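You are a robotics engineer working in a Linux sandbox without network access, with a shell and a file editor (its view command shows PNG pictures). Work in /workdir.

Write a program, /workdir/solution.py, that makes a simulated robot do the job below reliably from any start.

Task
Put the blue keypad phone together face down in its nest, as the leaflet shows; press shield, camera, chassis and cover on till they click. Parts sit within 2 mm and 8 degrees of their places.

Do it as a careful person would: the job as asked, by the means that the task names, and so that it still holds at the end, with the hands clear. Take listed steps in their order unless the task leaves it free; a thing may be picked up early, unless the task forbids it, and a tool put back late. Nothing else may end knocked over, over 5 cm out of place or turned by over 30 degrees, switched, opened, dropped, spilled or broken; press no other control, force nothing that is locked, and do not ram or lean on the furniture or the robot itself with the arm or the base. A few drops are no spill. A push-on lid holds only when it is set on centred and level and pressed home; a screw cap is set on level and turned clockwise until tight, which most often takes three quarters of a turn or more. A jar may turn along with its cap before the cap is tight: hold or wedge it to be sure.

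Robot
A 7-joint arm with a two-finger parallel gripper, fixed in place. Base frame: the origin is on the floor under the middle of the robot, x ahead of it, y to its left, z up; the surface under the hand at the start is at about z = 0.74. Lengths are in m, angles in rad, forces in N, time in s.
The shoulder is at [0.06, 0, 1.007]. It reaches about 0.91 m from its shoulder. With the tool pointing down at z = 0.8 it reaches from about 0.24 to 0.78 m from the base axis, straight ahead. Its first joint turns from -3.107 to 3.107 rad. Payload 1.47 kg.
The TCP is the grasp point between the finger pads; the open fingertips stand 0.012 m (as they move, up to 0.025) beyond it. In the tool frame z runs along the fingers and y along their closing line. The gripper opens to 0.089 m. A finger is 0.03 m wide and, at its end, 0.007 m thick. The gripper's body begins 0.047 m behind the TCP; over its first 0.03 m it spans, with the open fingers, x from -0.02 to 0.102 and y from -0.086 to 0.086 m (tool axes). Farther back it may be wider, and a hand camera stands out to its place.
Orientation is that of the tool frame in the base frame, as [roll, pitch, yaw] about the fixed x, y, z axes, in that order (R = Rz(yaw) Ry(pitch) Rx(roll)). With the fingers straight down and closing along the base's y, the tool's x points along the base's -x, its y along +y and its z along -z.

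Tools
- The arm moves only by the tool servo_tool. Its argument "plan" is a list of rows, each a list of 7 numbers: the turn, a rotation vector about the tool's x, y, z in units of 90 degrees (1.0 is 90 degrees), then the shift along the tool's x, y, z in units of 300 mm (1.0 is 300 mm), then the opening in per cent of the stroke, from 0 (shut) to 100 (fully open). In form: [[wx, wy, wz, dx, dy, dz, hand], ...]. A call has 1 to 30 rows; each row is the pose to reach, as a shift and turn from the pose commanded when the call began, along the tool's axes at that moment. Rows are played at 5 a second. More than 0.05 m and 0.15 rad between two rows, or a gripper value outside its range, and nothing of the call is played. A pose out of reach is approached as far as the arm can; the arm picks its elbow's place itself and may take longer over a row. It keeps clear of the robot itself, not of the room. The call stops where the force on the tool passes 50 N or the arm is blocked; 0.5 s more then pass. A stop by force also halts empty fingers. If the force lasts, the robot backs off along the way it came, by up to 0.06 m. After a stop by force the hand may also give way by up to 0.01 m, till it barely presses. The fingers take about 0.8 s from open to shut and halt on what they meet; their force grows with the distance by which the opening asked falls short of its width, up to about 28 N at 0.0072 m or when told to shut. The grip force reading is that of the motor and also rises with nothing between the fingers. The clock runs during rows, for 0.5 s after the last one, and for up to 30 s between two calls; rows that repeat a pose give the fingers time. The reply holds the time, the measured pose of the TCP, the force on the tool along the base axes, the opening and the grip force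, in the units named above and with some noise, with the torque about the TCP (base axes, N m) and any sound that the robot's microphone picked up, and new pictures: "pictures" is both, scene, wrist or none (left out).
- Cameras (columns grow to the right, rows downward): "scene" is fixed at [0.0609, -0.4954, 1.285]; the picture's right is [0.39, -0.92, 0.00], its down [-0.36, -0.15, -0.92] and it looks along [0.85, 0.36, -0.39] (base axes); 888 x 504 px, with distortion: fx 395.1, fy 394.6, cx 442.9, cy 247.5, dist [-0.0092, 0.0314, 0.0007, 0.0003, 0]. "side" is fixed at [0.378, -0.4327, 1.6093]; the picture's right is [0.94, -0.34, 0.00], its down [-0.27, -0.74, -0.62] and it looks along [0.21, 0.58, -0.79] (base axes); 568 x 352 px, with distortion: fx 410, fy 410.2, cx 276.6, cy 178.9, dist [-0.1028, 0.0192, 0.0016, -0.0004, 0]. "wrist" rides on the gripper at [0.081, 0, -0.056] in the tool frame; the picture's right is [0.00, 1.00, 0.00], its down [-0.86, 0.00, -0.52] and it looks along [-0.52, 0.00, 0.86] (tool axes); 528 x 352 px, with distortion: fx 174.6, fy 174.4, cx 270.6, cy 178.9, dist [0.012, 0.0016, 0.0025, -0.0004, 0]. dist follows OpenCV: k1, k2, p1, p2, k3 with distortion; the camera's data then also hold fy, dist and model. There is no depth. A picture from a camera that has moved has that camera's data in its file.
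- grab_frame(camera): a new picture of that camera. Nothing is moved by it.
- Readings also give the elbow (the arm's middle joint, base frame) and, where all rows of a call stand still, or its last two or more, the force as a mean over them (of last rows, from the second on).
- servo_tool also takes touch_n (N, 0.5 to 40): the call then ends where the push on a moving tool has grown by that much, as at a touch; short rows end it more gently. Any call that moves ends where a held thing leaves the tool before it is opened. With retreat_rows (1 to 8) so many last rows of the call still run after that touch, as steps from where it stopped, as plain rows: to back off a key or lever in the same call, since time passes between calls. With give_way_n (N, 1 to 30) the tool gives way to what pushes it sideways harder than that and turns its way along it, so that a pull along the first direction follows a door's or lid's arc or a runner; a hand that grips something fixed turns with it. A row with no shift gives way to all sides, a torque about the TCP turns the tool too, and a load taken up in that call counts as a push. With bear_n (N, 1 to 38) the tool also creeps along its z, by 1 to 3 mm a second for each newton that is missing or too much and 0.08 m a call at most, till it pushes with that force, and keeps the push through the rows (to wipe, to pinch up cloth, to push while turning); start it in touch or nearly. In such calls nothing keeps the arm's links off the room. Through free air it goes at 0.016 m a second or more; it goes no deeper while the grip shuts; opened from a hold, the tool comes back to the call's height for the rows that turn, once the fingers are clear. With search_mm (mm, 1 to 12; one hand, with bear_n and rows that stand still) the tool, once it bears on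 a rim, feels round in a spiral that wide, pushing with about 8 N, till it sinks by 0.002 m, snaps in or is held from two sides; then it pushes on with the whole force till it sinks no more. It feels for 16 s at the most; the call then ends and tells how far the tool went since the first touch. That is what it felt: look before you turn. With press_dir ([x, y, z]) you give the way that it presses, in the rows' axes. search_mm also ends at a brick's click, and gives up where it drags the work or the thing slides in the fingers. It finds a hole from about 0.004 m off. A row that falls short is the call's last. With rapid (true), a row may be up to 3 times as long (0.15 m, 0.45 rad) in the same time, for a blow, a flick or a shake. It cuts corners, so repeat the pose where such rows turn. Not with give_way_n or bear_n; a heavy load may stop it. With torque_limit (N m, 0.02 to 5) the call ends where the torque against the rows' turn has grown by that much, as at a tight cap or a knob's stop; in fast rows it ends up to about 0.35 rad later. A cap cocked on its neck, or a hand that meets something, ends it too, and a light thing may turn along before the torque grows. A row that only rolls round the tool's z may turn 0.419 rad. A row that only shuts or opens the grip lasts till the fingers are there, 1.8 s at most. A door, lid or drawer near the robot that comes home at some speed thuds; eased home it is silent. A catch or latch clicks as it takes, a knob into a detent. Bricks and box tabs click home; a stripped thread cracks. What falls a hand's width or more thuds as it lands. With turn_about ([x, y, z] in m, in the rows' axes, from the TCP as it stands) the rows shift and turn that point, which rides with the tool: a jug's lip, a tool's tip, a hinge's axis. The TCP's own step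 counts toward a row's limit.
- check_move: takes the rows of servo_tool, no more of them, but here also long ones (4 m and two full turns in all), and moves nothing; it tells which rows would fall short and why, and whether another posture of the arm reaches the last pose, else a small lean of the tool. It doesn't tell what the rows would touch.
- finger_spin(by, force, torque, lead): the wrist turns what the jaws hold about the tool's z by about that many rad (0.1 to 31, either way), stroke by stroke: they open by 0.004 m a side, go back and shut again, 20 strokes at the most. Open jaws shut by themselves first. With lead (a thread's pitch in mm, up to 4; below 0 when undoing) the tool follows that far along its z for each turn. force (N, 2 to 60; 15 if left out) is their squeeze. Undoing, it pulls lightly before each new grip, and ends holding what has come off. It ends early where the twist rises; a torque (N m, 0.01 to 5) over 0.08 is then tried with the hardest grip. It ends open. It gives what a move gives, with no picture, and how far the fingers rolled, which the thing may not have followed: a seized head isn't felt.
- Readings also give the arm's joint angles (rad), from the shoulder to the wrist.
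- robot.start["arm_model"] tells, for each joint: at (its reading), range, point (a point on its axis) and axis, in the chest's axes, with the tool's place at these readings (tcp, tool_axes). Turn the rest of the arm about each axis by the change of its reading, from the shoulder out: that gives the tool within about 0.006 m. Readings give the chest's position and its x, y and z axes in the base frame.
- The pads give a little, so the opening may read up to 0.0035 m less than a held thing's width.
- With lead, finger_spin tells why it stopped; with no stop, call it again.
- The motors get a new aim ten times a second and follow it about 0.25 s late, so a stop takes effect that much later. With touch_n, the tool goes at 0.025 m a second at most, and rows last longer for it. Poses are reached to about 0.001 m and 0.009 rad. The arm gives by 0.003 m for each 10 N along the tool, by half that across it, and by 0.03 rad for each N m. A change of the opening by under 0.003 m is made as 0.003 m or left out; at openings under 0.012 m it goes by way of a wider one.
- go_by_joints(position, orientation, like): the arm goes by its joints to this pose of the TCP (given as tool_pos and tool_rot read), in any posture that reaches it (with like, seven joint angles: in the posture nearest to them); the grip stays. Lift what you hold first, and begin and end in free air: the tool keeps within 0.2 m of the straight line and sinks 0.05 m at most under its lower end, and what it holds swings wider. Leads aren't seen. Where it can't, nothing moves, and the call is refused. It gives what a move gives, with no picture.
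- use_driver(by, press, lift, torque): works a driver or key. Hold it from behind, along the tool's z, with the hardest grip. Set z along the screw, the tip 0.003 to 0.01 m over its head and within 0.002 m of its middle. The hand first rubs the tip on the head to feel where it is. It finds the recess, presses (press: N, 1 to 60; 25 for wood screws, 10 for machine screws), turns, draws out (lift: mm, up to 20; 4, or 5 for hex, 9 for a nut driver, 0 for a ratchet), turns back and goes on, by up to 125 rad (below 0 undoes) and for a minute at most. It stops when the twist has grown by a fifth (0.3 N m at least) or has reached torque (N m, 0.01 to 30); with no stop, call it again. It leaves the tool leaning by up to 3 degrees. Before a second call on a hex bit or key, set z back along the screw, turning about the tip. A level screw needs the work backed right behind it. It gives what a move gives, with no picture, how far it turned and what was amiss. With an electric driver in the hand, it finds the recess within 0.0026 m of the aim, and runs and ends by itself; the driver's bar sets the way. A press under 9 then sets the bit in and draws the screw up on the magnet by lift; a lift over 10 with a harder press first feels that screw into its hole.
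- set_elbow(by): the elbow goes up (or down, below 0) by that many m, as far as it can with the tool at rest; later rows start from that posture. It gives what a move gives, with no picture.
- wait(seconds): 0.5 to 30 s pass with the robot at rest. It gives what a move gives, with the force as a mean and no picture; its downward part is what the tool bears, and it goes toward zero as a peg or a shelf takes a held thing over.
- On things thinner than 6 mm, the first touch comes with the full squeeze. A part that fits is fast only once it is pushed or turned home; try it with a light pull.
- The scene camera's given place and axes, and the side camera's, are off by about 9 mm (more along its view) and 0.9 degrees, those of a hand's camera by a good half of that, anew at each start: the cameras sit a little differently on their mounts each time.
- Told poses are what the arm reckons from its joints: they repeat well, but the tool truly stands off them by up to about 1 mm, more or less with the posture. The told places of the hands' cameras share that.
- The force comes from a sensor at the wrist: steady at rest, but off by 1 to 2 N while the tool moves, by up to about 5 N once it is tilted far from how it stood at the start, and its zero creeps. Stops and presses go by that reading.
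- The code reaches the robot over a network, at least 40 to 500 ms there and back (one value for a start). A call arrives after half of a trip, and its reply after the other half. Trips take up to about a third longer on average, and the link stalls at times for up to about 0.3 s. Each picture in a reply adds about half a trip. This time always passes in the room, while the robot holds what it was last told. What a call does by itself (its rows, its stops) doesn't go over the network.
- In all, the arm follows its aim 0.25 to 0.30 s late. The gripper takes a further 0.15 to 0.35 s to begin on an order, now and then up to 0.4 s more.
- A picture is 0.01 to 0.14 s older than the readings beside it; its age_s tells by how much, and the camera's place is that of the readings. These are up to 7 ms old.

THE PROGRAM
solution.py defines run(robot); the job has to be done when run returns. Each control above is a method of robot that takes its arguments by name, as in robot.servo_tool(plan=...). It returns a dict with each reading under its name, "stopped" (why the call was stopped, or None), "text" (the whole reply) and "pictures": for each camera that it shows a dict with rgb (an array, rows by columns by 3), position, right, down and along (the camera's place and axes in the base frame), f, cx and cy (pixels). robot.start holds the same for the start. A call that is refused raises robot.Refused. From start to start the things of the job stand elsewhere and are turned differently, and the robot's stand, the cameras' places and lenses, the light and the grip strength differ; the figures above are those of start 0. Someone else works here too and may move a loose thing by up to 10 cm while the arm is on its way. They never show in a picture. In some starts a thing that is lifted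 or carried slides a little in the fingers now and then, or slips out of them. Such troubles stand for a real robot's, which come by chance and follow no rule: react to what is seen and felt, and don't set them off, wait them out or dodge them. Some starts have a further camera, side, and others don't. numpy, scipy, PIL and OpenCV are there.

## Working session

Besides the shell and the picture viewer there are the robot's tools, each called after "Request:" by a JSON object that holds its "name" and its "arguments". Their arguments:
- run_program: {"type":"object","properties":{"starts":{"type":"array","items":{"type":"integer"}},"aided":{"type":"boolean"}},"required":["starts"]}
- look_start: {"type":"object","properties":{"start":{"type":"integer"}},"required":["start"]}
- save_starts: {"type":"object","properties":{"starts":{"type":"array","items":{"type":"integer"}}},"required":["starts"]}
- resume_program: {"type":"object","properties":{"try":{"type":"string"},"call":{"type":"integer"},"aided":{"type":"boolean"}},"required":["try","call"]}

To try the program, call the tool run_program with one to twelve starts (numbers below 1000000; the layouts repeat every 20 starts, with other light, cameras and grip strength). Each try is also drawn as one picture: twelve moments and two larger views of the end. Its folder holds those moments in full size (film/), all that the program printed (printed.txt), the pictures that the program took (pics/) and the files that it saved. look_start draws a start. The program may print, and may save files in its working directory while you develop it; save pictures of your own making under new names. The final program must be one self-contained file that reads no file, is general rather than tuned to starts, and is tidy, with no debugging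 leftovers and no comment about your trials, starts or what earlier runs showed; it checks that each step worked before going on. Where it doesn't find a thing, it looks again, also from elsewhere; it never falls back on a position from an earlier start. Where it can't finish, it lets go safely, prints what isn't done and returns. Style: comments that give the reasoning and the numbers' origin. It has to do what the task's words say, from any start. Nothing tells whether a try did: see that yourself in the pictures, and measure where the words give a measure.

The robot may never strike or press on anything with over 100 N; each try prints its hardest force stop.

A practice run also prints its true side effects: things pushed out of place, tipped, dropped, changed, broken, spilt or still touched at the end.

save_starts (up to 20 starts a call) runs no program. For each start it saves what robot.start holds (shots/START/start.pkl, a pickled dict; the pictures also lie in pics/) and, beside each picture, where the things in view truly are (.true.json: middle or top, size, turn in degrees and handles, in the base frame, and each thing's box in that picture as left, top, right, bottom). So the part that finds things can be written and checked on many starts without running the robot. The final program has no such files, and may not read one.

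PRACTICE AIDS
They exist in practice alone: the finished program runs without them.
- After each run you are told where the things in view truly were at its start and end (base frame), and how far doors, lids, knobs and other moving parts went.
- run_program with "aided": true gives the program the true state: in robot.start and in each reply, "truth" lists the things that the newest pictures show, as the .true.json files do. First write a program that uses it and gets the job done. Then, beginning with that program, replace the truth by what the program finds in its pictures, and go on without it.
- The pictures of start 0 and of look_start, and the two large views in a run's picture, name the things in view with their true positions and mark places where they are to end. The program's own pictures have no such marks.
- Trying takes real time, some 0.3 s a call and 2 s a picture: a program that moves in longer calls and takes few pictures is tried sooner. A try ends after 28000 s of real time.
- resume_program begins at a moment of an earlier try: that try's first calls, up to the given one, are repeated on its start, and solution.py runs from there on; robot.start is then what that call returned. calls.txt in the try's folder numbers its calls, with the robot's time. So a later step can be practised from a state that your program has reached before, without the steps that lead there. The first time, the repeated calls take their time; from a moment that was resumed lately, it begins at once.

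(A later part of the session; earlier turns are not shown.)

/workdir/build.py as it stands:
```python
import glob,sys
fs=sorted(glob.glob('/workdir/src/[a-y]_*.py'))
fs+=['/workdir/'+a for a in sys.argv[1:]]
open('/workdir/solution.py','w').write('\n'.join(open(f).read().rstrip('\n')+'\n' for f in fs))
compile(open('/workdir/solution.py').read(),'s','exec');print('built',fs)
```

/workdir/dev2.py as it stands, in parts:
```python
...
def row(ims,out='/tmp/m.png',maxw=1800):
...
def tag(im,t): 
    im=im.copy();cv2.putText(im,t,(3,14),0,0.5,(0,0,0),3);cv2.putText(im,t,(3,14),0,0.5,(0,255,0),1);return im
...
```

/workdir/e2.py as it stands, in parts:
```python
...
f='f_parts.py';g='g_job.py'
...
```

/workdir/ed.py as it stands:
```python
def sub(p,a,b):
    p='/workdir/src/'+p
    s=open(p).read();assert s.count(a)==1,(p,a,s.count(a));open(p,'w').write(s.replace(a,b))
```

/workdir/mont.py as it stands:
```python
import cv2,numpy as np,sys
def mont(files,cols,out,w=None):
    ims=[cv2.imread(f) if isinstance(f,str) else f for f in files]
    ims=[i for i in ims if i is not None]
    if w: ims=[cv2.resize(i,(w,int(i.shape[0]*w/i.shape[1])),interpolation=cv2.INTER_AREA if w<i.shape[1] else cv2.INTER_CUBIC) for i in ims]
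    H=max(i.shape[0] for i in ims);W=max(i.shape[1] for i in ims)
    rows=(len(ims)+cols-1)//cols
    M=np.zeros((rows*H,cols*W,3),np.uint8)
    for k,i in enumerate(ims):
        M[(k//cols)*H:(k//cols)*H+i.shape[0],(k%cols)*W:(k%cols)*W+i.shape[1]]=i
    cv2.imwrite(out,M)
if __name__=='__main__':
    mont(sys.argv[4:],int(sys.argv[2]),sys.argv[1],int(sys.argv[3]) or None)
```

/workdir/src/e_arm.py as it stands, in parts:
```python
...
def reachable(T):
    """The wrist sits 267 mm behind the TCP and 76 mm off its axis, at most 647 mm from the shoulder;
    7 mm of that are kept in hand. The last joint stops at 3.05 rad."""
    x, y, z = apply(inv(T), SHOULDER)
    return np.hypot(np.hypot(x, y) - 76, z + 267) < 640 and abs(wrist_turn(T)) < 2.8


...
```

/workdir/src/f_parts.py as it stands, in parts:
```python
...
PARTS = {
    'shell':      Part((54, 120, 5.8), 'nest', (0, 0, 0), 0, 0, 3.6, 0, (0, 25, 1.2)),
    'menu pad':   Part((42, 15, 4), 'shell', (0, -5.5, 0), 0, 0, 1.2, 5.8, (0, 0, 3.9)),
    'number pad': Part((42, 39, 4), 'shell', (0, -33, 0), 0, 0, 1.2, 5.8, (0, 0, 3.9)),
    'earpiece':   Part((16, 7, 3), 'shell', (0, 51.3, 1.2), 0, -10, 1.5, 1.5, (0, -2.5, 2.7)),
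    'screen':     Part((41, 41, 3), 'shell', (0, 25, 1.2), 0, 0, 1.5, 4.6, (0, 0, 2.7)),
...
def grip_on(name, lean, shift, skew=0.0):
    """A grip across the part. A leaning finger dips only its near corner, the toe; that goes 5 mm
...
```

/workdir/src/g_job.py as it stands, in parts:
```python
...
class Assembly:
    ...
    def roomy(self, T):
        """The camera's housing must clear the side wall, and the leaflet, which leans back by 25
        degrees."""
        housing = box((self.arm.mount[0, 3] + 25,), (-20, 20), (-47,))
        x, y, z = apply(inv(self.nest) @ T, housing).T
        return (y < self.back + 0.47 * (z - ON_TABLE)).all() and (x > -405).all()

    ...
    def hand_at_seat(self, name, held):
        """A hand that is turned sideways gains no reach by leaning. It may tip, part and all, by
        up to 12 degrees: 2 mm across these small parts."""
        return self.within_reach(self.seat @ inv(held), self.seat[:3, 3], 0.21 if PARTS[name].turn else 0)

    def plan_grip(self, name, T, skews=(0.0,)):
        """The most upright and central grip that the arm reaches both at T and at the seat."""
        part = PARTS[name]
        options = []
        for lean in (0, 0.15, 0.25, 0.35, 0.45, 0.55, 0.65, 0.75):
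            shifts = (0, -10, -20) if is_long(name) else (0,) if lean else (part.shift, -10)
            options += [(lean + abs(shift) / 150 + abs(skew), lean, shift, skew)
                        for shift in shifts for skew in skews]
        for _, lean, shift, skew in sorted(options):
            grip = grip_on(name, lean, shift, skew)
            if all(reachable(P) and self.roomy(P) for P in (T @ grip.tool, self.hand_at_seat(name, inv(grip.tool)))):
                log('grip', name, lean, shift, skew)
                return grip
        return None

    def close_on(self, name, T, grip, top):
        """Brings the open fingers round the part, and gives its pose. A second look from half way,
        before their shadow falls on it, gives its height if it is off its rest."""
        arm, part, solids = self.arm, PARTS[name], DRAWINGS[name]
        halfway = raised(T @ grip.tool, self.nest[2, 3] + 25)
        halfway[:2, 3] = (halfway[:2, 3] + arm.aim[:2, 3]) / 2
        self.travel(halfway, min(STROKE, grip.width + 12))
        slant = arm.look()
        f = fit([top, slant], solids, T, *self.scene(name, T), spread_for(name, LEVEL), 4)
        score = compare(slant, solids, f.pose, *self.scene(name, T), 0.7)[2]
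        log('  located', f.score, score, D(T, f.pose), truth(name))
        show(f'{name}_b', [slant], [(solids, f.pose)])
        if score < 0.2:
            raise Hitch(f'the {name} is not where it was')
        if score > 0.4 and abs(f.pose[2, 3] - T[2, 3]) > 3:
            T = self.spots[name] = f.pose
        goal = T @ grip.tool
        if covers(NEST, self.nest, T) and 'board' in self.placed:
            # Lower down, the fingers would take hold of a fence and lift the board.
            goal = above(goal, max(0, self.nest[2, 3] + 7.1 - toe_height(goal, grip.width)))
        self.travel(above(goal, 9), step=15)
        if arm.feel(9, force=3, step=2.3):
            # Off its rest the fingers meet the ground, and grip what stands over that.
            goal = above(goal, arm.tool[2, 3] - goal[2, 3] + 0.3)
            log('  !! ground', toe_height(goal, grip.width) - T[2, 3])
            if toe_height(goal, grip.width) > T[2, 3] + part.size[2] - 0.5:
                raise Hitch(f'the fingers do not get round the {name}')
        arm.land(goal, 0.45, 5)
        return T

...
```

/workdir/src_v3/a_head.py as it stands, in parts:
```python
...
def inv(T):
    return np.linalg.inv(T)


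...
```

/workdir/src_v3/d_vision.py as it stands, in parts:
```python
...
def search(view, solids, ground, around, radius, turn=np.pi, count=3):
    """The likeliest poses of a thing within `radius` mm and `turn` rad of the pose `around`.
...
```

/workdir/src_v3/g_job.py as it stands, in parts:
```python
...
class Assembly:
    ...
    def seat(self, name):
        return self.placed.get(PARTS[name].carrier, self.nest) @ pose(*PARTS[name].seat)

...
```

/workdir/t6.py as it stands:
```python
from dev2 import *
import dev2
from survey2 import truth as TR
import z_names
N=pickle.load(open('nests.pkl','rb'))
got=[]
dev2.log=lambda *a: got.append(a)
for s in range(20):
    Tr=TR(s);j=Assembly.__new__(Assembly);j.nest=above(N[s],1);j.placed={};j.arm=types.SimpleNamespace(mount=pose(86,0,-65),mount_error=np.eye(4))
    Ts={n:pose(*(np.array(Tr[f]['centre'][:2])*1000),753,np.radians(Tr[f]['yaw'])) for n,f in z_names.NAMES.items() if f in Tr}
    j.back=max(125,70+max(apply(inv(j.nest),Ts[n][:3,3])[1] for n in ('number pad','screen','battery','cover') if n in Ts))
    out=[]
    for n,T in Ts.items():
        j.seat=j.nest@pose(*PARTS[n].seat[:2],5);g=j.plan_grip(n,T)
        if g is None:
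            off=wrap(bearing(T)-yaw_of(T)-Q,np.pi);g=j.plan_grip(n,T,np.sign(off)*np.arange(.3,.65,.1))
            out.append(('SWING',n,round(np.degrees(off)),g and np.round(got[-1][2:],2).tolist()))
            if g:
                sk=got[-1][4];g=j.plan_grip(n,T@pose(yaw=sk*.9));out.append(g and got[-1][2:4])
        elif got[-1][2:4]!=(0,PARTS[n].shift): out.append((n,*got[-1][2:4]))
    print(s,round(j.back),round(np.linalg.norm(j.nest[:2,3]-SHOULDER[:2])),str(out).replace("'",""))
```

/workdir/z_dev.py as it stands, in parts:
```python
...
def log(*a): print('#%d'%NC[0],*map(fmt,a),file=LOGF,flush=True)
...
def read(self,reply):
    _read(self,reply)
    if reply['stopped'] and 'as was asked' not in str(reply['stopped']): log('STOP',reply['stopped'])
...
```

View /tmp/m.png

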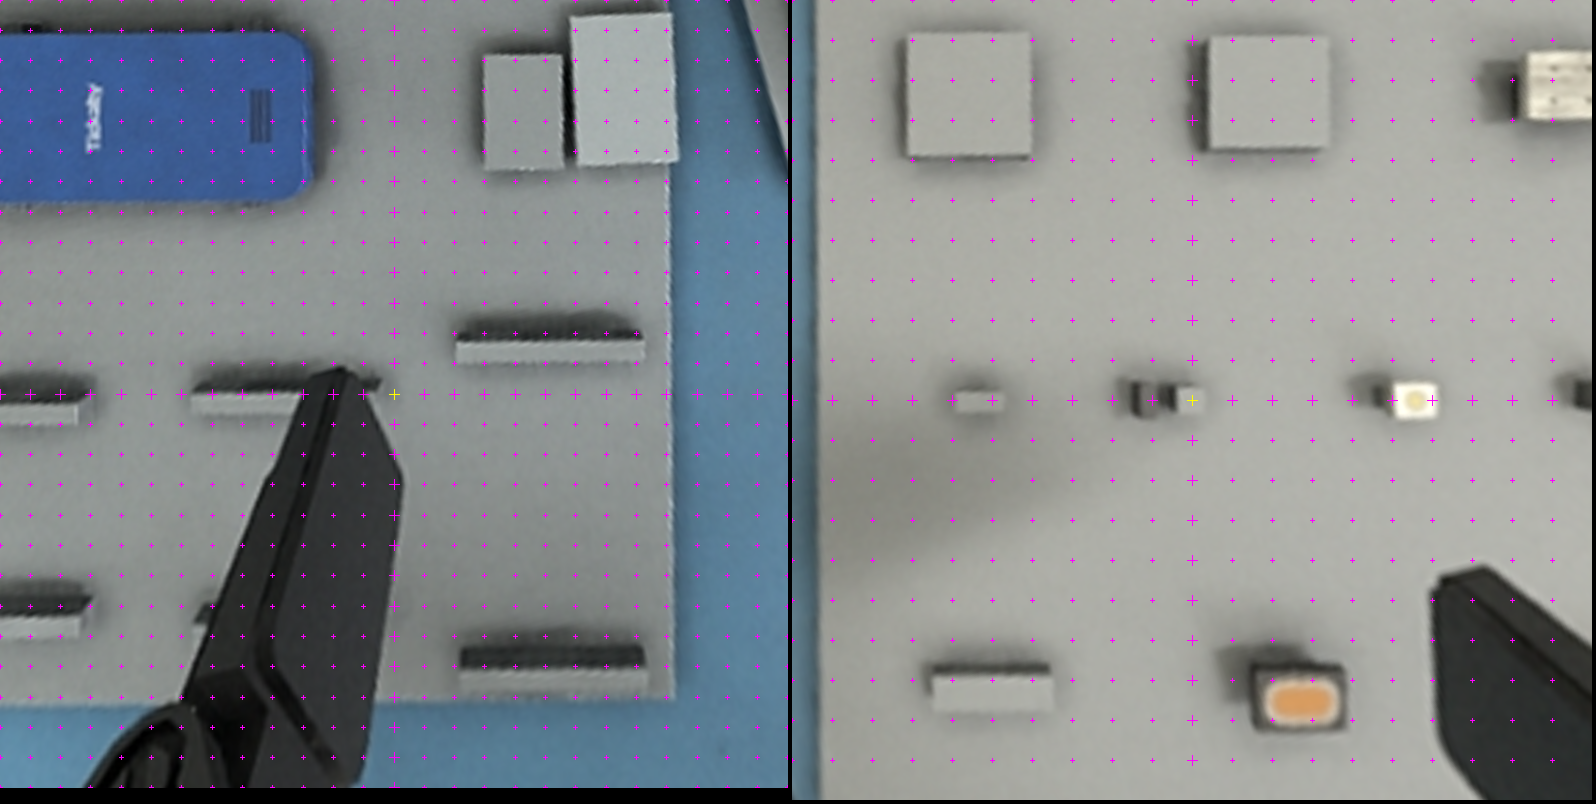

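```bash
cd /workdir && python - <<'E'
from ed import sub
s=open('src/g_job.py').read()
a=s.index("    def plan_grip(");b=s.index("    def close_on(")
s=s[:a]+'''    def plan_grip(self, name, T, skews=(0.0,)):
        """The most upright grip that the arm reaches both at T and at the seat. It stays near the
        middle, since the rails under a long part stick out from 33 mm on."""
        options = [(0, PARTS[name].shift), (0, -10)] + [(lean, 0) for lean in np.arange(0.15, 0.8, 0.1)]
        for _, lean, shift, skew in sorted((lean + abs(shift) / 150 + abs(skew), lean, shift, skew)
                                           for lean, shift in options for skew in skews):
            grip = grip_on(name, lean, shift, skew)
            if all(reachable(P) and self.roomy(P) for P in (T @ grip.tool, self.hand_at_seat(name, inv(grip.tool)))):
                log('grip', name, lean, shift, skew)
                return grip
        return None

'''+s[b:]
open('src/g_job.py','w').write(s)
E
python build.py z_dev.py >/dev/null && sed -i 's/out.append(g and got\[-1\]\[2:4\])/out.append(g and round(got[-1][2],2))/; s/out.append((n,\*got\[-1\]\[2:4\]))/out.append((n,round(got[-1][2],2),got[-1][3]))/' t6.py && python t6.py | cut -c1-250
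```

```text
0 164 600 [(battery, 0, -10), (cover, 0.65, 0)]
1 162 650 [(number pad, 0.25, 0), (screen, 0.25, 0), (shield, 0.25, 0), (battery, 0.15, 0), (cover, 0.75, 0)]
2 125 618 [(shield, 0, -10)]
3 151 597 [(number pad, 0, -10), (shield, 0.25, 0), (cover, 0.35, 0)]
4 125 676 [(earpiece, 0.15, 0), (shield, 0.15, 0), (battery, 0.15, 0), (cover, 0.75, 0)]
5 188 577 [(number pad, 0, -10), (screen, 0, -10), (shield, 0, -10), (cover, 0.15, 0)]
6 143 647 [(board, 0.15, 0), (shield, 0.15, 0), (cover, 0.45, 0)]
7 196 642 [(number pad, 0.25, 0), (screen, 0.15, 0), (shield, 0.25, 0), (battery, 0.35, 0), (SWING, cover, -76, [0.65, 0.0, -0.5]), 0.75]
8 125 576 []
9 125 593 [(shield, 0.25, 0)]
10 125 576 []
11 125 593 []
12 125 668 [(battery, 0.25, 0), (SWING, cover, -63, [0.55, 0.0, -0.3]), 0.55]
13 165 589 [(cover, 0.25, 0)]
14 125 574 [(number pad, 0, -10), (shield, 0.25, 0)]
15 196 634 [(number pad, 0, -10), (shield, 0.25, 0), (battery, 0.35, 0), (SWING, cover, -72, [0.65, 0.0, -0.5]), 0.65]
16 161 643 [(board, 0, -10), (battery, 0.25, 0), (SWING, cover, -66, [0.55, 0.0, -0.5]), 0.65]
17 125 640 [(number pad, 0.15, 0), (shield, 0.25, 0), (cover, 0.45, 0)]
18 154 581 [(cover, 0.15, 0)]
19 125 708 [(screen, 0.15, 0), (earpiece, 0.25, 0), (camera, 0.25, 0), (shield, 0.15, 0), (cover, 0.45, 0)]
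```

Request:
{"name": "run_program", "arguments": {"starts": [47,41,40,45,46,48,49,50], "aided": true}}

```text
start 47: the program ran to its end; ended at 1095 s after 510 calls; force stops 0; side effects: none; picture: runs/020_start47/film.png
truly, at the start (base frame, m): blue front shell middle [0.412, 0.55, 0.756], turned -38.0 degrees; white number pad middle [0.73, 0.337, 0.755], turned -56.0 degrees; green menu pad middle [0.567, 0.312, 0.755], turned -56.0 degrees; long green board middle [0.272, 0.658, 0.754], turned -38.0 degrees; small screen module middle [0.689, 0.399, 0.754], turned -56.0 degrees; black earpiece middle [0.626, 0.355, 0.754], turned -56.0 degrees; white torch module middle [0.685, 0.267, 0.755], turned -56.0 degrees; coin motor middle [0.714, 0.224, 0.755], turned -56.0 degrees; ringer speaker middle [0.609, 0.25, 0.755], turned -56.0 degrees; yellow sim card middle [0.649, 0.19, 0.753], turned -56.0 degrees; small grey battery middle [0.487, 0.66, 0.756], turned -38.0 degrees; steel board shield middle [0.773, 0.273, 0.755], turned -56.0 degrees; rear chassis middle [0.342, 0.604, 0.757], turned -38.0 degrees; blue battery cover middle [0.384, 0.74, 0.756], turned 52.0 degrees; housing rest middle [0.376, 0.647, 0.746], turned -38.0 degrees
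truly, at the end (base frame, m): blue front shell middle [0.524, 0.45, 0.757], turned -45.0 degrees; white number pad middle [0.5, 0.426, 0.756], turned -45.0 degrees; green menu pad middle [0.52, 0.446, 0.756], turned -45.0 degrees; long green board middle [0.524, 0.45, 0.76], turned -45.0 degrees; small screen module middle [0.541, 0.468, 0.757], turned -45.0 degrees; black earpiece middle [0.56, 0.486, 0.757], turned -45.0 degrees; white torch module middle [0.568, 0.472, 0.762], turned -45.0 degrees; coin motor middle [0.546, 0.494, 0.761], turned -43.0 degrees; ringer speaker middle [0.491, 0.417, 0.762], turned -45.0 degrees; yellow sim card middle [0.517, 0.444, 0.76], turned -45.0 degrees; small grey battery middle [0.518, 0.444, 0.765], turned -45.0 degrees; steel board shield middle [0.543, 0.469, 0.761], turned -45.0 degrees; rear chassis middle [0.524, 0.45, 0.761], turned -45.0 degrees; blue battery cover middle [0.524, 0.45, 0.766], turned -45.0 degrees; module rest middle [0.673, 0.293, 0.746], turned -56.0 degrees; housing rest middle [0.376, 0.648, 0.746], turned -38.0 degrees

start 41: the program ran to its end; ended at 1000 s after 539 calls; force stops 0; side effects: none; picture: runs/020_start41/film.png
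truly, at the start (base frame, m): blue front shell middle [0.33, 0.544, 0.756], turned -52.0 degrees; white number pad middle [0.716, 0.377, 0.755], turned -52.0 degrees; green menu pad middle [0.554, 0.341, 0.755], turned -52.0 degrees; long green board middle [0.221, 0.682, 0.754], turned -52.0 degrees; small screen module middle [0.67, 0.437, 0.754], turned -52.0 degrees; ringer speaker middle [0.6, 0.282, 0.755], turned -52.0 degrees; yellow sim card middle [0.644, 0.225, 0.753], turned -52.0 degrees; small grey battery middle [0.429, 0.633, 0.756], turned -52.0 degrees; steel board shield middle [0.763, 0.316, 0.755], turned -52.0 degrees; rear chassis middle [0.275, 0.613, 0.757], turned -52.0 degrees; blue battery cover middle [0.348, 0.735, 0.756], turned 38.0 degrees; housing rest middle [0.318, 0.647, 0.746], turned -52.0 degrees
truly, at the end (base frame, m): blue front shell middle [0.489, 0.485, 0.757], turned -45.0 degrees; white number pad middle [0.465, 0.461, 0.756], turned -45.0 degrees; green menu pad middle [0.485, 0.482, 0.756], turned -45.0 degrees; long green board middle [0.489, 0.485, 0.76], turned -45.0 degrees; small screen module middle [0.506, 0.503, 0.757], turned -44.0 degrees; ringer speaker middle [0.455, 0.453, 0.762], turned -45.0 degrees; yellow sim card middle [0.482, 0.479, 0.76], turned -45.0 degrees; small grey battery middle [0.483, 0.479, 0.765], turned -45.0 degrees; steel board shield middle [0.508, 0.504, 0.761], turned -45.0 degrees; rear chassis middle [0.489, 0.485, 0.761], turned -45.0 degrees; blue battery cover middle [0.489, 0.485, 0.766], turned -45.0 degrees; module rest middle [0.662, 0.329, 0.746], turned -52.0 degrees; housing rest middle [0.318, 0.647, 0.746], turned -52.0 degrees; leaflet middle [0.668, 0.699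, 0.873], turned -43.0 degrees

start 40: the program ran to its end; ended at 1091 s after 518 calls; force stops 0; side effects: none; picture: runs/020_start40/film.png
truly, at the start (base frame, m): blue front shell middle [0.613, 0.213, 0.756], turned -86.0 degrees; white number pad middle [0.716, -0.116, 0.755], turned -106.0 degrees; green menu pad middle [0.591, -0.007, 0.755], turned -106.0 degrees; long green board middle [0.601, 0.388, 0.754], turned -86.0 degrees; small screen module middle [0.737, -0.043, 0.754], turned -106.0 degrees; black earpiece middle [0.662, -0.024, 0.754], turned -106.0 degrees; white torch module middle [0.633, -0.126, 0.755], turned -106.0 degrees; coin motor middle [0.619, -0.176, 0.755], turned -106.0 degrees; ringer speaker middle [0.571, -0.079, 0.755], turned -106.0 degrees; yellow sim card middle [0.551, -0.148, 0.753], turned -106.0 degrees; small grey battery middle [0.746, 0.23, 0.756], turned -86.0 degrees; steel board shield middle [0.695, -0.19, 0.755], turned -106.0 degrees; square camera middle [0.648, -0.075, 0.755], turned -106.0 degrees; rear chassis middle [0.607, 0.3, 0.757], turned -86.0 degrees; blue battery cover middle [0.736, 0.36, 0.756], turned 4.0 degrees; housing rest middle [0.662, 0.304, 0.746], turned -86.0 degrees
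truly, at the end (base frame, m): blue front shell middle [0.639, 0.097, 0.757], turned -90.0 degrees; white number pad middle [0.605, 0.096, 0.756], turned -90.0 degrees; green menu pad middle [0.633, 0.097, 0.756], turned -90.0 degrees; long green board middle [0.639, 0.097, 0.76], turned -90.0 degrees; small screen module middle [0.664, 0.097, 0.757], turned -90.0 degrees; black earpiece middle [0.69, 0.097, 0.757], turned -90.0 degrees; white torch module middle [0.686, 0.082, 0.762], turned -90.0 degrees; coin motor middle [0.686, 0.112, 0.761], turned -93.0 degrees; ringer speaker middle [0.593, 0.097, 0.762], turned -90.0 degrees; yellow sim card middle [0.63, 0.097, 0.76], turned -90.0 degrees; small grey battery middle [0.63, 0.096, 0.765], turned -91.0 degrees; steel board shield middle [0.666, 0.097, 0.761], turned -90.0 degrees; square camera middle [0.686, 0.097, 0.762], turned -89.0 degrees; rear chassis middle [0.639, 0.097, 0.761], turned -90.0 degrees; blue battery cover middle [0.639, 0.097, 0.766], turned -90.0 degrees; module rest middle [0.646, -0.101, 0.746], turned -106.0 degrees

start 45: the program ran to its end; ended at 1008 s after 552 calls; force stops 0; side effects: none; picture: runs/020_start45/film.png
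truly, at the start (base frame, m): blue front shell middle [0.566, 0.183, 0.756], turned -96.0 degrees; white number pad middle [0.753, -0.127, 0.755], turned -90.0 degrees; green menu pad middle [0.603, -0.057, 0.755], turned -90.0 degrees; long green board middle [0.584, 0.358, 0.754], turned -96.0 degrees; small screen module middle [0.753, -0.052, 0.754], turned -90.0 degrees; ringer speaker middle [0.603, -0.132, 0.755], turned -90.0 degrees; yellow sim card middle [0.602, -0.204, 0.753], turned -90.0 degrees; small grey battery middle [0.699, 0.177, 0.756], turned -96.0 degrees; steel board shield middle [0.752, -0.204, 0.755], turned -90.0 degrees; rear chassis middle [0.575, 0.27, 0.757], turned -96.0 degrees; blue battery cover middle [0.713, 0.306, 0.756], turned -6.0 degrees; housing rest middle [0.63, 0.264, 0.746], turned -96.0 degrees
truly, at the end (base frame, m): blue front shell middle [0.639, 0.047, 0.757], turned -90.0 degrees; white number pad middle [0.605, 0.046, 0.756], turned -90.0 degrees; green menu pad middle [0.633, 0.046, 0.756], turned -90.0 degrees; long green board middle [0.639, 0.046, 0.76], turned -90.0 degrees; small screen module middle [0.664, 0.047, 0.757], turned -90.0 degrees; ringer speaker middle [0.593, 0.046, 0.762], turned -90.0 degrees; yellow sim card middle [0.63, 0.047, 0.76], turned -90.0 degrees; small grey battery middle [0.63, 0.046, 0.765], turned -89.0 degrees; steel board shield middle [0.666, 0.046, 0.761], turned -90.0 degrees; rear chassis middle [0.639, 0.047, 0.761], turned -90.0 degrees; blue battery cover middle [0.639, 0.047, 0.766], turned -90.0 degrees; module rest middle [0.681, -0.132, 0.746], turned -90.0 degrees; housing rest middle [0.63, 0.264, 0.746], turned -96.0 degrees; leaflet middle [0.931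, 0.094, 0.873], turned -89.0 degrees

start 46: the program ran to its end; ended at 1092 s after 526 calls; force stops 0; side effects: none; picture: runs/020_start46/film.png
truly, at the start (base frame, m): blue front shell middle [0.263, 0.562, 0.756], turned -65.0 degrees; white number pad middle [0.614, 0.436, 0.755], turned -35.0 degrees; green menu pad middle [0.47, 0.354, 0.755], turned -35.0 degrees; long green board middle [0.19, 0.722, 0.754], turned -65.0 degrees; small screen module middle [0.553, 0.479, 0.754], turned -35.0 degrees; black earpiece middle [0.51, 0.416, 0.754], turned -35.0 degrees; white torch module middle [0.596, 0.354, 0.755], turned -35.0 degrees; coin motor middle [0.638, 0.324, 0.755], turned -35.0 degrees; ringer speaker middle [0.531, 0.311, 0.755], turned -35.0 degrees; yellow sim card middle [0.589, 0.269, 0.753], turned -35.0 degrees; small grey battery middle [0.381, 0.625, 0.756], turned -65.0 degrees; steel board shield middle [0.677, 0.391, 0.755], turned -35.0 degrees; square camera middle [0.553, 0.385, 0.755], turned -35.0 degrees; rear chassis middle [0.226, 0.642, 0.757], turned -65.0 degrees; blue battery cover middle [0.326, 0.743, 0.756], turned 25.0 degrees; housing rest middle [0.276, 0.665, 0.746], turned -65.0 degrees
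truly, at the end (base frame, m): blue front shell middle [0.454, 0.52, 0.757], turned -45.0 degrees; white number pad middle [0.43, 0.497, 0.756], turned -45.0 degrees; green menu pad middle [0.45, 0.516, 0.756], turned -45.0 degrees; long green board middle [0.453, 0.52, 0.76], turned -45.0 degrees; small screen module middle [0.471, 0.538, 0.757], turned -45.0 degrees; black earpiece middle [0.49, 0.557, 0.757], turned -45.0 degrees; white torch module middle [0.497, 0.543, 0.762], turned -45.0 degrees; coin motor middle [0.476, 0.564, 0.761], turned -45.0 degrees; ringer speaker middle [0.42, 0.488, 0.762], turned -45.0 degrees; yellow sim card middle [0.447, 0.514, 0.76], turned -45.0 degrees; small grey battery middle [0.447, 0.514, 0.765], turned -45.0 degrees; steel board shield middle [0.473, 0.539, 0.761], turned -46.0 degrees; square camera middle [0.487, 0.553, 0.762], turned -45.0 degrees; rear chassis middle [0.454, 0.52, 0.761], turned -45.0 degrees; blue battery cover middle [0.454, 0.52, 0.766], turned -45.0 degrees; module rest middle [0.576, 0.374, 0.746], turned -35.0 degrees

start 48: the program ran to its end; ended at 923 s after 498 calls; force stops 0; side effects: none; picture: runs/020_start48/film.png
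truly, at the start (base frame, m): blue front shell middle [0.545, 0.129, 0.756], turned -95.0 degrees; white number pad middle [0.615, -0.21, 0.755], turned -102.0 degrees; green menu pad middle [0.483, -0.11, 0.755], turned -102.0 degrees; long green board middle [0.559, 0.305, 0.754], turned -95.0 degrees; small screen module middle [0.631, -0.137, 0.754], turned -102.0 degrees; black earpiece middle [0.555, -0.123, 0.754], turned -102.0 degrees; white torch module middle [0.533, -0.226, 0.755], turned -102.0 degrees; coin motor middle [0.522, -0.277, 0.755], turned -102.0 degrees; ringer speaker middle [0.468, -0.184, 0.755], turned -102.0 degrees; yellow sim card middle [0.453, -0.254, 0.753], turned -102.0 degrees; small grey battery middle [0.678, 0.127, 0.756], turned -95.0 degrees; steel board shield middle [0.599, -0.286, 0.755], turned -102.0 degrees; square camera middle [0.544, -0.175, 0.755], turned -102.0 degrees; rear chassis middle [0.552, 0.217, 0.757], turned -95.0 degrees; blue battery cover middle [0.689, 0.256, 0.756], turned -5.0 degrees; module rest middle [0.544, -0.2, 0.746], turned -102.0 degrees
truly, at the end (base frame, m): blue front shell middle [0.639, -0.003, 0.757], turned -90.0 degrees; white number pad middle [0.605, -0.003, 0.756], turned -90.0 degrees; green menu pad middle [0.633, -0.003, 0.756], turned -90.0 degrees; long green board middle [0.638, -0.003, 0.76], turned -90.0 degrees; small screen module middle [0.664, -0.003, 0.757], turned -90.0 degrees; coin motor middle [0.685, 0.012, 0.761], turned -91.0 degrees; ringer speaker middle [0.592, -0.003, 0.762], turned -90.0 degrees; yellow sim card middle [0.629, -0.003, 0.76], turned -90.0 degrees; small grey battery middle [0.63, -0.003, 0.765], turned -90.0 degrees; steel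 board shield middle [0.665, -0.003, 0.761], turned -90.0 degrees; square camera middle [0.685, -0.003, 0.762], turned -90.0 degrees; rear chassis middle [0.639, -0.003, 0.761], turned -90.0 degrees; blue battery cover middle [0.639, -0.003, 0.766], turned -90.0 degrees; module rest middle [0.544, -0.2, 0.746], turned -102.0 degrees; housing rest middle [0.607, 0.213, 0.746], turned -95.0 degrees; leaflet middle [0.917, -0.102, 0.873], turned -92.0 degrees

start 49: the program ran to its end; ended at 1069 s after 536 calls; force stops 0; side effects: none; picture: runs/020_start49/film.png
truly, at the start (base frame, m): blue front shell middle [0.503, 0.007, 0.756], turned -83.0 degrees; white number pad middle [0.683, -0.311, 0.755], turned -82.0 degrees; green menu pad middle [0.525, -0.262, 0.755], turned -82.0 degrees; long green board middle [0.481, 0.182, 0.754], turned -83.0 degrees; small screen module middle [0.673, -0.237, 0.754], turned -82.0 degrees; black earpiece middle [0.597, -0.249, 0.754], turned -82.0 degrees; white torch module middle [0.611, -0.354, 0.755], turned -82.0 degrees; coin motor middle [0.618, -0.406, 0.755], turned -82.0 degrees; ringer speaker middle [0.535, -0.336, 0.755], turned -82.0 degrees; yellow sim card middle [0.545, -0.408, 0.753], turned -82.0 degrees; small grey battery middle [0.634, 0.032, 0.756], turned -83.0 degrees; steel board shield middle [0.693, -0.388, 0.755], turned -82.0 degrees; square camera middle [0.604, -0.302, 0.755], turned -82.0 degrees; rear chassis middle [0.492, 0.095, 0.757], turned -83.0 degrees; blue battery cover middle [0.618, 0.161, 0.756], turned 7.0 degrees; housing rest middle [0.547, 0.102, 0.746], turned -83.0 degrees
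truly, at the end (base frame, m): blue front shell middle [0.639, -0.103, 0.757], turned -90.0 degrees; white number pad middle [0.605, -0.103, 0.756], turned -90.0 degrees; green menu pad middle [0.633, -0.103, 0.756], turned -90.0 degrees; long green board middle [0.639, -0.103, 0.76], turned -90.0 degrees; small screen module middle [0.663, -0.103, 0.757], turned -90.0 degrees; black earpiece middle [0.69, -0.103, 0.757], turned -90.0 degrees; white torch module middle [0.686, -0.117, 0.762], turned -90.0 degrees; coin motor middle [0.686, -0.088, 0.761], turned -85.0 degrees; ringer speaker middle [0.593, -0.103, 0.762], turned -90.0 degrees; yellow sim card middle [0.63, -0.103, 0.76], turned -90.0 degrees; small grey battery middle [0.63, -0.103, 0.765], turned -89.0 degrees; steel board shield middle [0.666, -0.103, 0.761], turned -89.0 degrees; square camera middle [0.686, -0.103, 0.762], turned -90.0 degrees; rear chassis middle [0.639, -0.103, 0.761], turned -90.0 degrees; blue battery cover middle [0.639, -0.103, 0.766], turned -90.0 degrees; housing rest middle [0.547, 0.102, 0.746], turned -83.0 degrees

start 50: the program ran to its end; ended at 992 s after 493 calls; force stops 0; side effects: none; picture: runs/020_start50/film.png
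truly, at the start (base frame, m): blue front shell middle [0.548, 0.066, 0.756], turned -83.0 degrees; white number pad middle [0.668, -0.287, 0.755], turned -100.0 degrees; green menu pad middle [0.533, -0.191, 0.755], turned -100.0 degrees; long green board middle [0.525, 0.241, 0.754], turned -83.0 degrees; small screen module middle [0.682, -0.213, 0.754], turned -100.0 degrees; black earpiece middle [0.606, -0.201, 0.754], turned -100.0 degrees; white torch module middle [0.587, -0.306, 0.755], turned -100.0 degrees; coin motor middle [0.578, -0.357, 0.755], turned -100.0 degrees; ringer speaker middle [0.52, -0.265, 0.755], turned -100.0 degrees; yellow sim card middle [0.507, -0.336, 0.753], turned -100.0 degrees; small grey battery middle [0.679, 0.092, 0.756], turned -83.0 degrees; steel board shield middle [0.655, -0.363, 0.755], turned -100.0 degrees; square camera middle [0.596, -0.254, 0.755], turned -100.0 degrees; rear chassis middle [0.537, 0.154, 0.757], turned -83.0 degrees; blue battery cover middle [0.662, 0.221, 0.756], turned 7.0 degrees; housing rest middle [0.591, 0.161, 0.746], turned -83.0 degrees
truly, at the end (base frame, m): blue front shell middle [0.639, -0.053, 0.757], turned -90.0 degrees; white number pad middle [0.605, -0.053, 0.756], turned -90.0 degrees; green menu pad middle [0.633, -0.053, 0.756], turned -90.0 degrees; long green board middle [0.639, -0.053, 0.76], turned -90.0 degrees; small screen module middle [0.664, -0.053, 0.757], turned -90.0 degrees; black earpiece middle [0.69, -0.053, 0.757], turned -90.0 degrees; white torch module middle [0.685, -0.068, 0.762], turned -89.0 degrees; coin motor middle [0.686, -0.038, 0.761], turned -90.0 degrees; ringer speaker middle [0.592, -0.053, 0.762], turned -90.0 degrees; yellow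 sim card middle [0.63, -0.053, 0.76], turned -90.0 degrees; small grey battery middle [0.63, -0.053, 0.765], turned -90.0 degrees; steel board shield middle [0.666, -0.053, 0.761], turned -89.0 degrees; square camera middle [0.686, -0.053, 0.762], turned -91.0 degrees; rear chassis middle [0.639, -0.053, 0.761], turned -90.0 degrees; blue battery cover middle [0.639, -0.053, 0.766], turned -90.0 degrees; housing rest middle [0.591, 0.161, 0.746], turned -83.0 degrees
```

```bash
cd /workdir && cp -r src src_v4 && cat > st.py <<'E'
import re,sys,glob,numpy as np
from collections import defaultdict
A=defaultdict(lambda:defaultdict(list))
for d in sorted(sum([glob.glob(f'runs/{a}*') for a in sys.argv[1:]],[])):
    name=None;ev=[];mx=0
    for l in open(d+'/log.txt'):
        m=re.search(r'INSTALL (.*) t=',l)
        if m: name=m.group(1)
        m=re.search(r'spot (.*?) (\d\.\d\d) .* next (\S+)',l)
        if m: A[m.group(1)]['spot'].append(float(m.group(2)));A[m.group(1)]['next'].append(float(m.group(3)))
        m=re.search(r'== (.*?) (\d\S*) ',l)
        if m: A[name]['close'].append(float(m.group(2)))
        m=re.search(r'located (\S+) (\S+)',l)
        if m: A[name]['slant'].append(float(m.group(2)))
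        m=re.search(r'RESULT (\S+) \[.*?\] (\S+)',l)
        if m: A[name]['seat'].append(float(m.group(1)));A[name]['off'].append(float(m.group(2)))
        m=re.search(r'PAT (\S+) (\S+)',l)
        if m: A[name]['pat'].append(float(m.group(1))-float(m.group(2)))
        m=re.search(r'whole (\S+)',l)
        if m: A[name]['whole'].append(float(m.group(1)))
        m=re.search(r'press (\d+) ',l)
        if m: F=int(m.group(1))
        if 'CLICK' in l: A[name]['F'].append(F)
        m=re.search(r'(before release).*TRUE \[(-?\d+), (-?\d+)\] yaw (\S+) tilt (\S+) z \[(\d+), (\d+)\] \[(\S+) (\S+) (\S+) (\S+)°',l)
        if m:
            x,y,yaw,tilt,z0,z1,X,Y,Z,W=map(float,m.groups()[1:])
            if max(abs(x-X),abs(y-Y),abs(z0-Z))>2: ev.append('SLIDE %s (%.0f %.0f %.0f t%d)'%(name,x-X,y-Y,z0-Z,tilt))
        if ('!!' in l and 'MOVED' not in l) or 'STOP' in l or 'hover False' in l or 'CLICK False' in l or ('MOVED' in l and '*' not in l): ev.append('%s:%s'%(name,' '.join(l.split())[:60]))
    print(d[5:],*ev,sep=' | ')
for n,a in A.items():
    print('%-10s'%n,'spot>=%.2f next<=%.2f close>=%.2f slant>=%.2f seat>=%.2f whole>=%.2f off %.2f/%.2f pat %.2f..%.2f'%(min(a['spot']),max(a['next']),min(a['close']),min(a['slant']),min(a['seat']),min(a['whole'] or [0]),np.median(a['off']),max(a['off']),min(a['pat']),max(a['pat'])),sorted(a['F']) or '')
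E
python st.py 020
```

```text
020_start40 | chassis:#436 !! rub [-2.48 0.75 0. ] 0.21
020_start41
020_start45 | number pad:#133 !! rub [2.23 0.1 0. ] 1.27 | cover:#520 !! rub [ 0.52 -1.76 0. ] 1.11 | cover:#529 !! rub [ 0.89 -1.81 0. ] 1.25 | cover:#538 !! rub [-0.97 -1.87 0. ] 1.59
020_start46 | SLIDE menu pad (-0 -2 -1 t1) | SLIDE torch (1 -2 -1 t1)
020_start47
020_start48 | board:#207 !! rub [-0.81 1.6 0. ] 1.03
020_start49 | board:#225 !! rub [-1.54 2.12 0. ] -0.09 | chassis:#458 !! rub [-3.38 0.46 0. ] 0.03
020_start50 | chassis:#416 !! rub [-2.41 0.3 0. ] 0.06
speaker    spot>=0.79 next<=0.46 close>=0.80 slant>=0.87 seat>=0.85 whole>=0.59 off 0.46/0.83 pat -0.20..0.09 
screen     spot>=0.87 next<=0.38 close>=0.86 slant>=0.84 seat>=0.93 whole>=0.83 off 0.54/1.03 pat -0.20..0.03 
torch      spot>=0.85 next<=0.62 close>=0.80 slant>=0.87 seat>=0.95 whole>=0.46 off 0.62/0.82 pat -0.25..0.11 
earpiece   spot>=0.82 next<=0.54 close>=0.79 slant>=0.89 seat>=0.83 whole>=0.77 off 0.79/1.09 pat -0.29..-0.01 
camera     spot>=0.82 next<=0.59 close>=0.73 slant>=0.85 seat>=0.61 whole>=0.55 off 0.50/0.80 pat 1.18..1.52 [8, 13, 13, 13, 13, 13, 13, 18]
number pad spot>=0.83 next<=0.54 close>=0.87 slant>=0.91 seat>=0.91 whole>=0.66 off 0.63/1.70 pat -0.23..0.68 
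SIM        spot>=0.63 next<=0.32 close>=0.77 slant>=0.77 seat>=0.78 whole>=0.58 off 0.57/0.73 pat -0.04..0.22 
battery    spot>=0.73 next<=0.50 close>=0.75 slant>=0.70 seat>=0.80 whole>=0.58 off 0.29/0.51 pat -0.30..0.31 
chassis    spot>=0.74 next<=0.37 close>=0.77 slant>=0.78 seat>=0.57 whole>=0.67 off 1.19/2.40 pat 1.10..1.45 [23, 23, 23, 23, 28, 28, 28, 28]
motor      spot>=0.68 next<=0.51 close>=0.71 slant>=0.26 seat>=0.91 whole>=0.48 off 0.36/0.58 pat -0.27..0.22 
board      spot>=0.69 next<=0.39 close>=0.74 slant>=0.59 seat>=0.63 whole>=0.83 off 0.99/1.73 pat -0.56..-0.01 
menu pad   spot>=0.60 next<=0.41 close>=0.61 slant>=0.64 seat>=0.92 whole>=0.59 off 0.28/0.80 pat -0.07..0.22 
shell      spot>=0.60 next<=0.41 close>=0.67 slant>=0.61 seat>=0.62 whole>=0.00 off 0.39/0.70 pat -0.21..0.26 
shield     spot>=0.65 next<=0.48 close>=0.60 slant>=0.74 seat>=0.79 whole>=0.65 off 0.34/0.60 pat 1.05..1.39 [18, 18, 18, 23, 23, 28, 28, 28]
cover      spot>=0.66 next<=0.38 close>=0.69 slant>=0.60 seat>=0.42 whole>=0.62 off 0.65/2.65 pat 1.09..1.39 [13, 13, 18, 18, 23, 23, 23, 23]
```

```bash
cd /workdir && grep -H "located" runs/020*/log.txt | awk '$4<0.5' | cut -c1-150; cat > t18.py <<'E'
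from dev2 import *
fs=glob.glob('runs/020_start49/ov_*chassis_f0.jpg')[:1]+glob.glob('runs/020_start50/ov_*chassis_f0.jpg')[:1]+sorted(glob.glob('runs/020_start45/ov_*cover_f0.jpg'))[::3]+sorted(glob.glob('runs/020_start49/ov_*board_f0.jpg'))[:1]
ims=[tag(cv2.imread(f),f[9:]) for f in fs]
ims=[cv2.resize(i,None,fx=.9,fy=.9) for i in ims]
ims+=[cv2.imread(f) for f in glob.glob('runs/020*/ov_*motor_b0.jpg')]
row(ims,maxw=1900)
E
python t18.py
```

```text
runs/020_start40/log.txt:#293   located 0.50 0.43 [ 0.01  0.11 -2.31  0.    0.    0.  ] TRUE [619, -176] yaw -106.0 tilt 0 z [753, 757]
runs/020_start41/log.txt:#311   located 0.65 0.44 [ 0.    0.03 -0.81  0.   -0.   -0.  ] TRUE [707, 263] yaw -52.0 tilt 0 z [753, 757]
runs/020_start45/log.txt:#312   located 0.62 0.43 [ 0.02  0.02 -1.01  0.    0.    0.  ] TRUE [675, -212] yaw -90.0 tilt 0 z [753, 757]
runs/020_start46/log.txt:#301   located 0.61 0.41 [ 0.    0.03 -0.78  0.    0.    0.  ] TRUE [638, 324] yaw -35.0 tilt 0 z [753, 757]
runs/020_start47/log.txt:#281   located 0.58 0.31 [ 0.01  0.06 -0.69  0.    0.    0.  ] TRUE [714, 224] yaw -56.0 tilt 0 z [753, 757]
runs/020_start48/log.txt:#285   located 0.59 0.47 [ 0.02  0.07 -0.6   0.    0.    0.  ] TRUE [522, -277] yaw -102.0 tilt 0 z [753, 757]
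runs/020_start49/log.txt:#308   located 0.56 0.43 [ 0.    0.05 -1.22  0.   -0.    0.  ] TRUE [618, -406] yaw -82.0 tilt 0 z [753, 757]
runs/020_start50/log.txt:#282   located 0.44 0.26 [-0.    0.06 -0.5   0.   -0.   -0.  ] TRUE [578, -357] yaw -100.0 tilt 0 z [753, 757]
```

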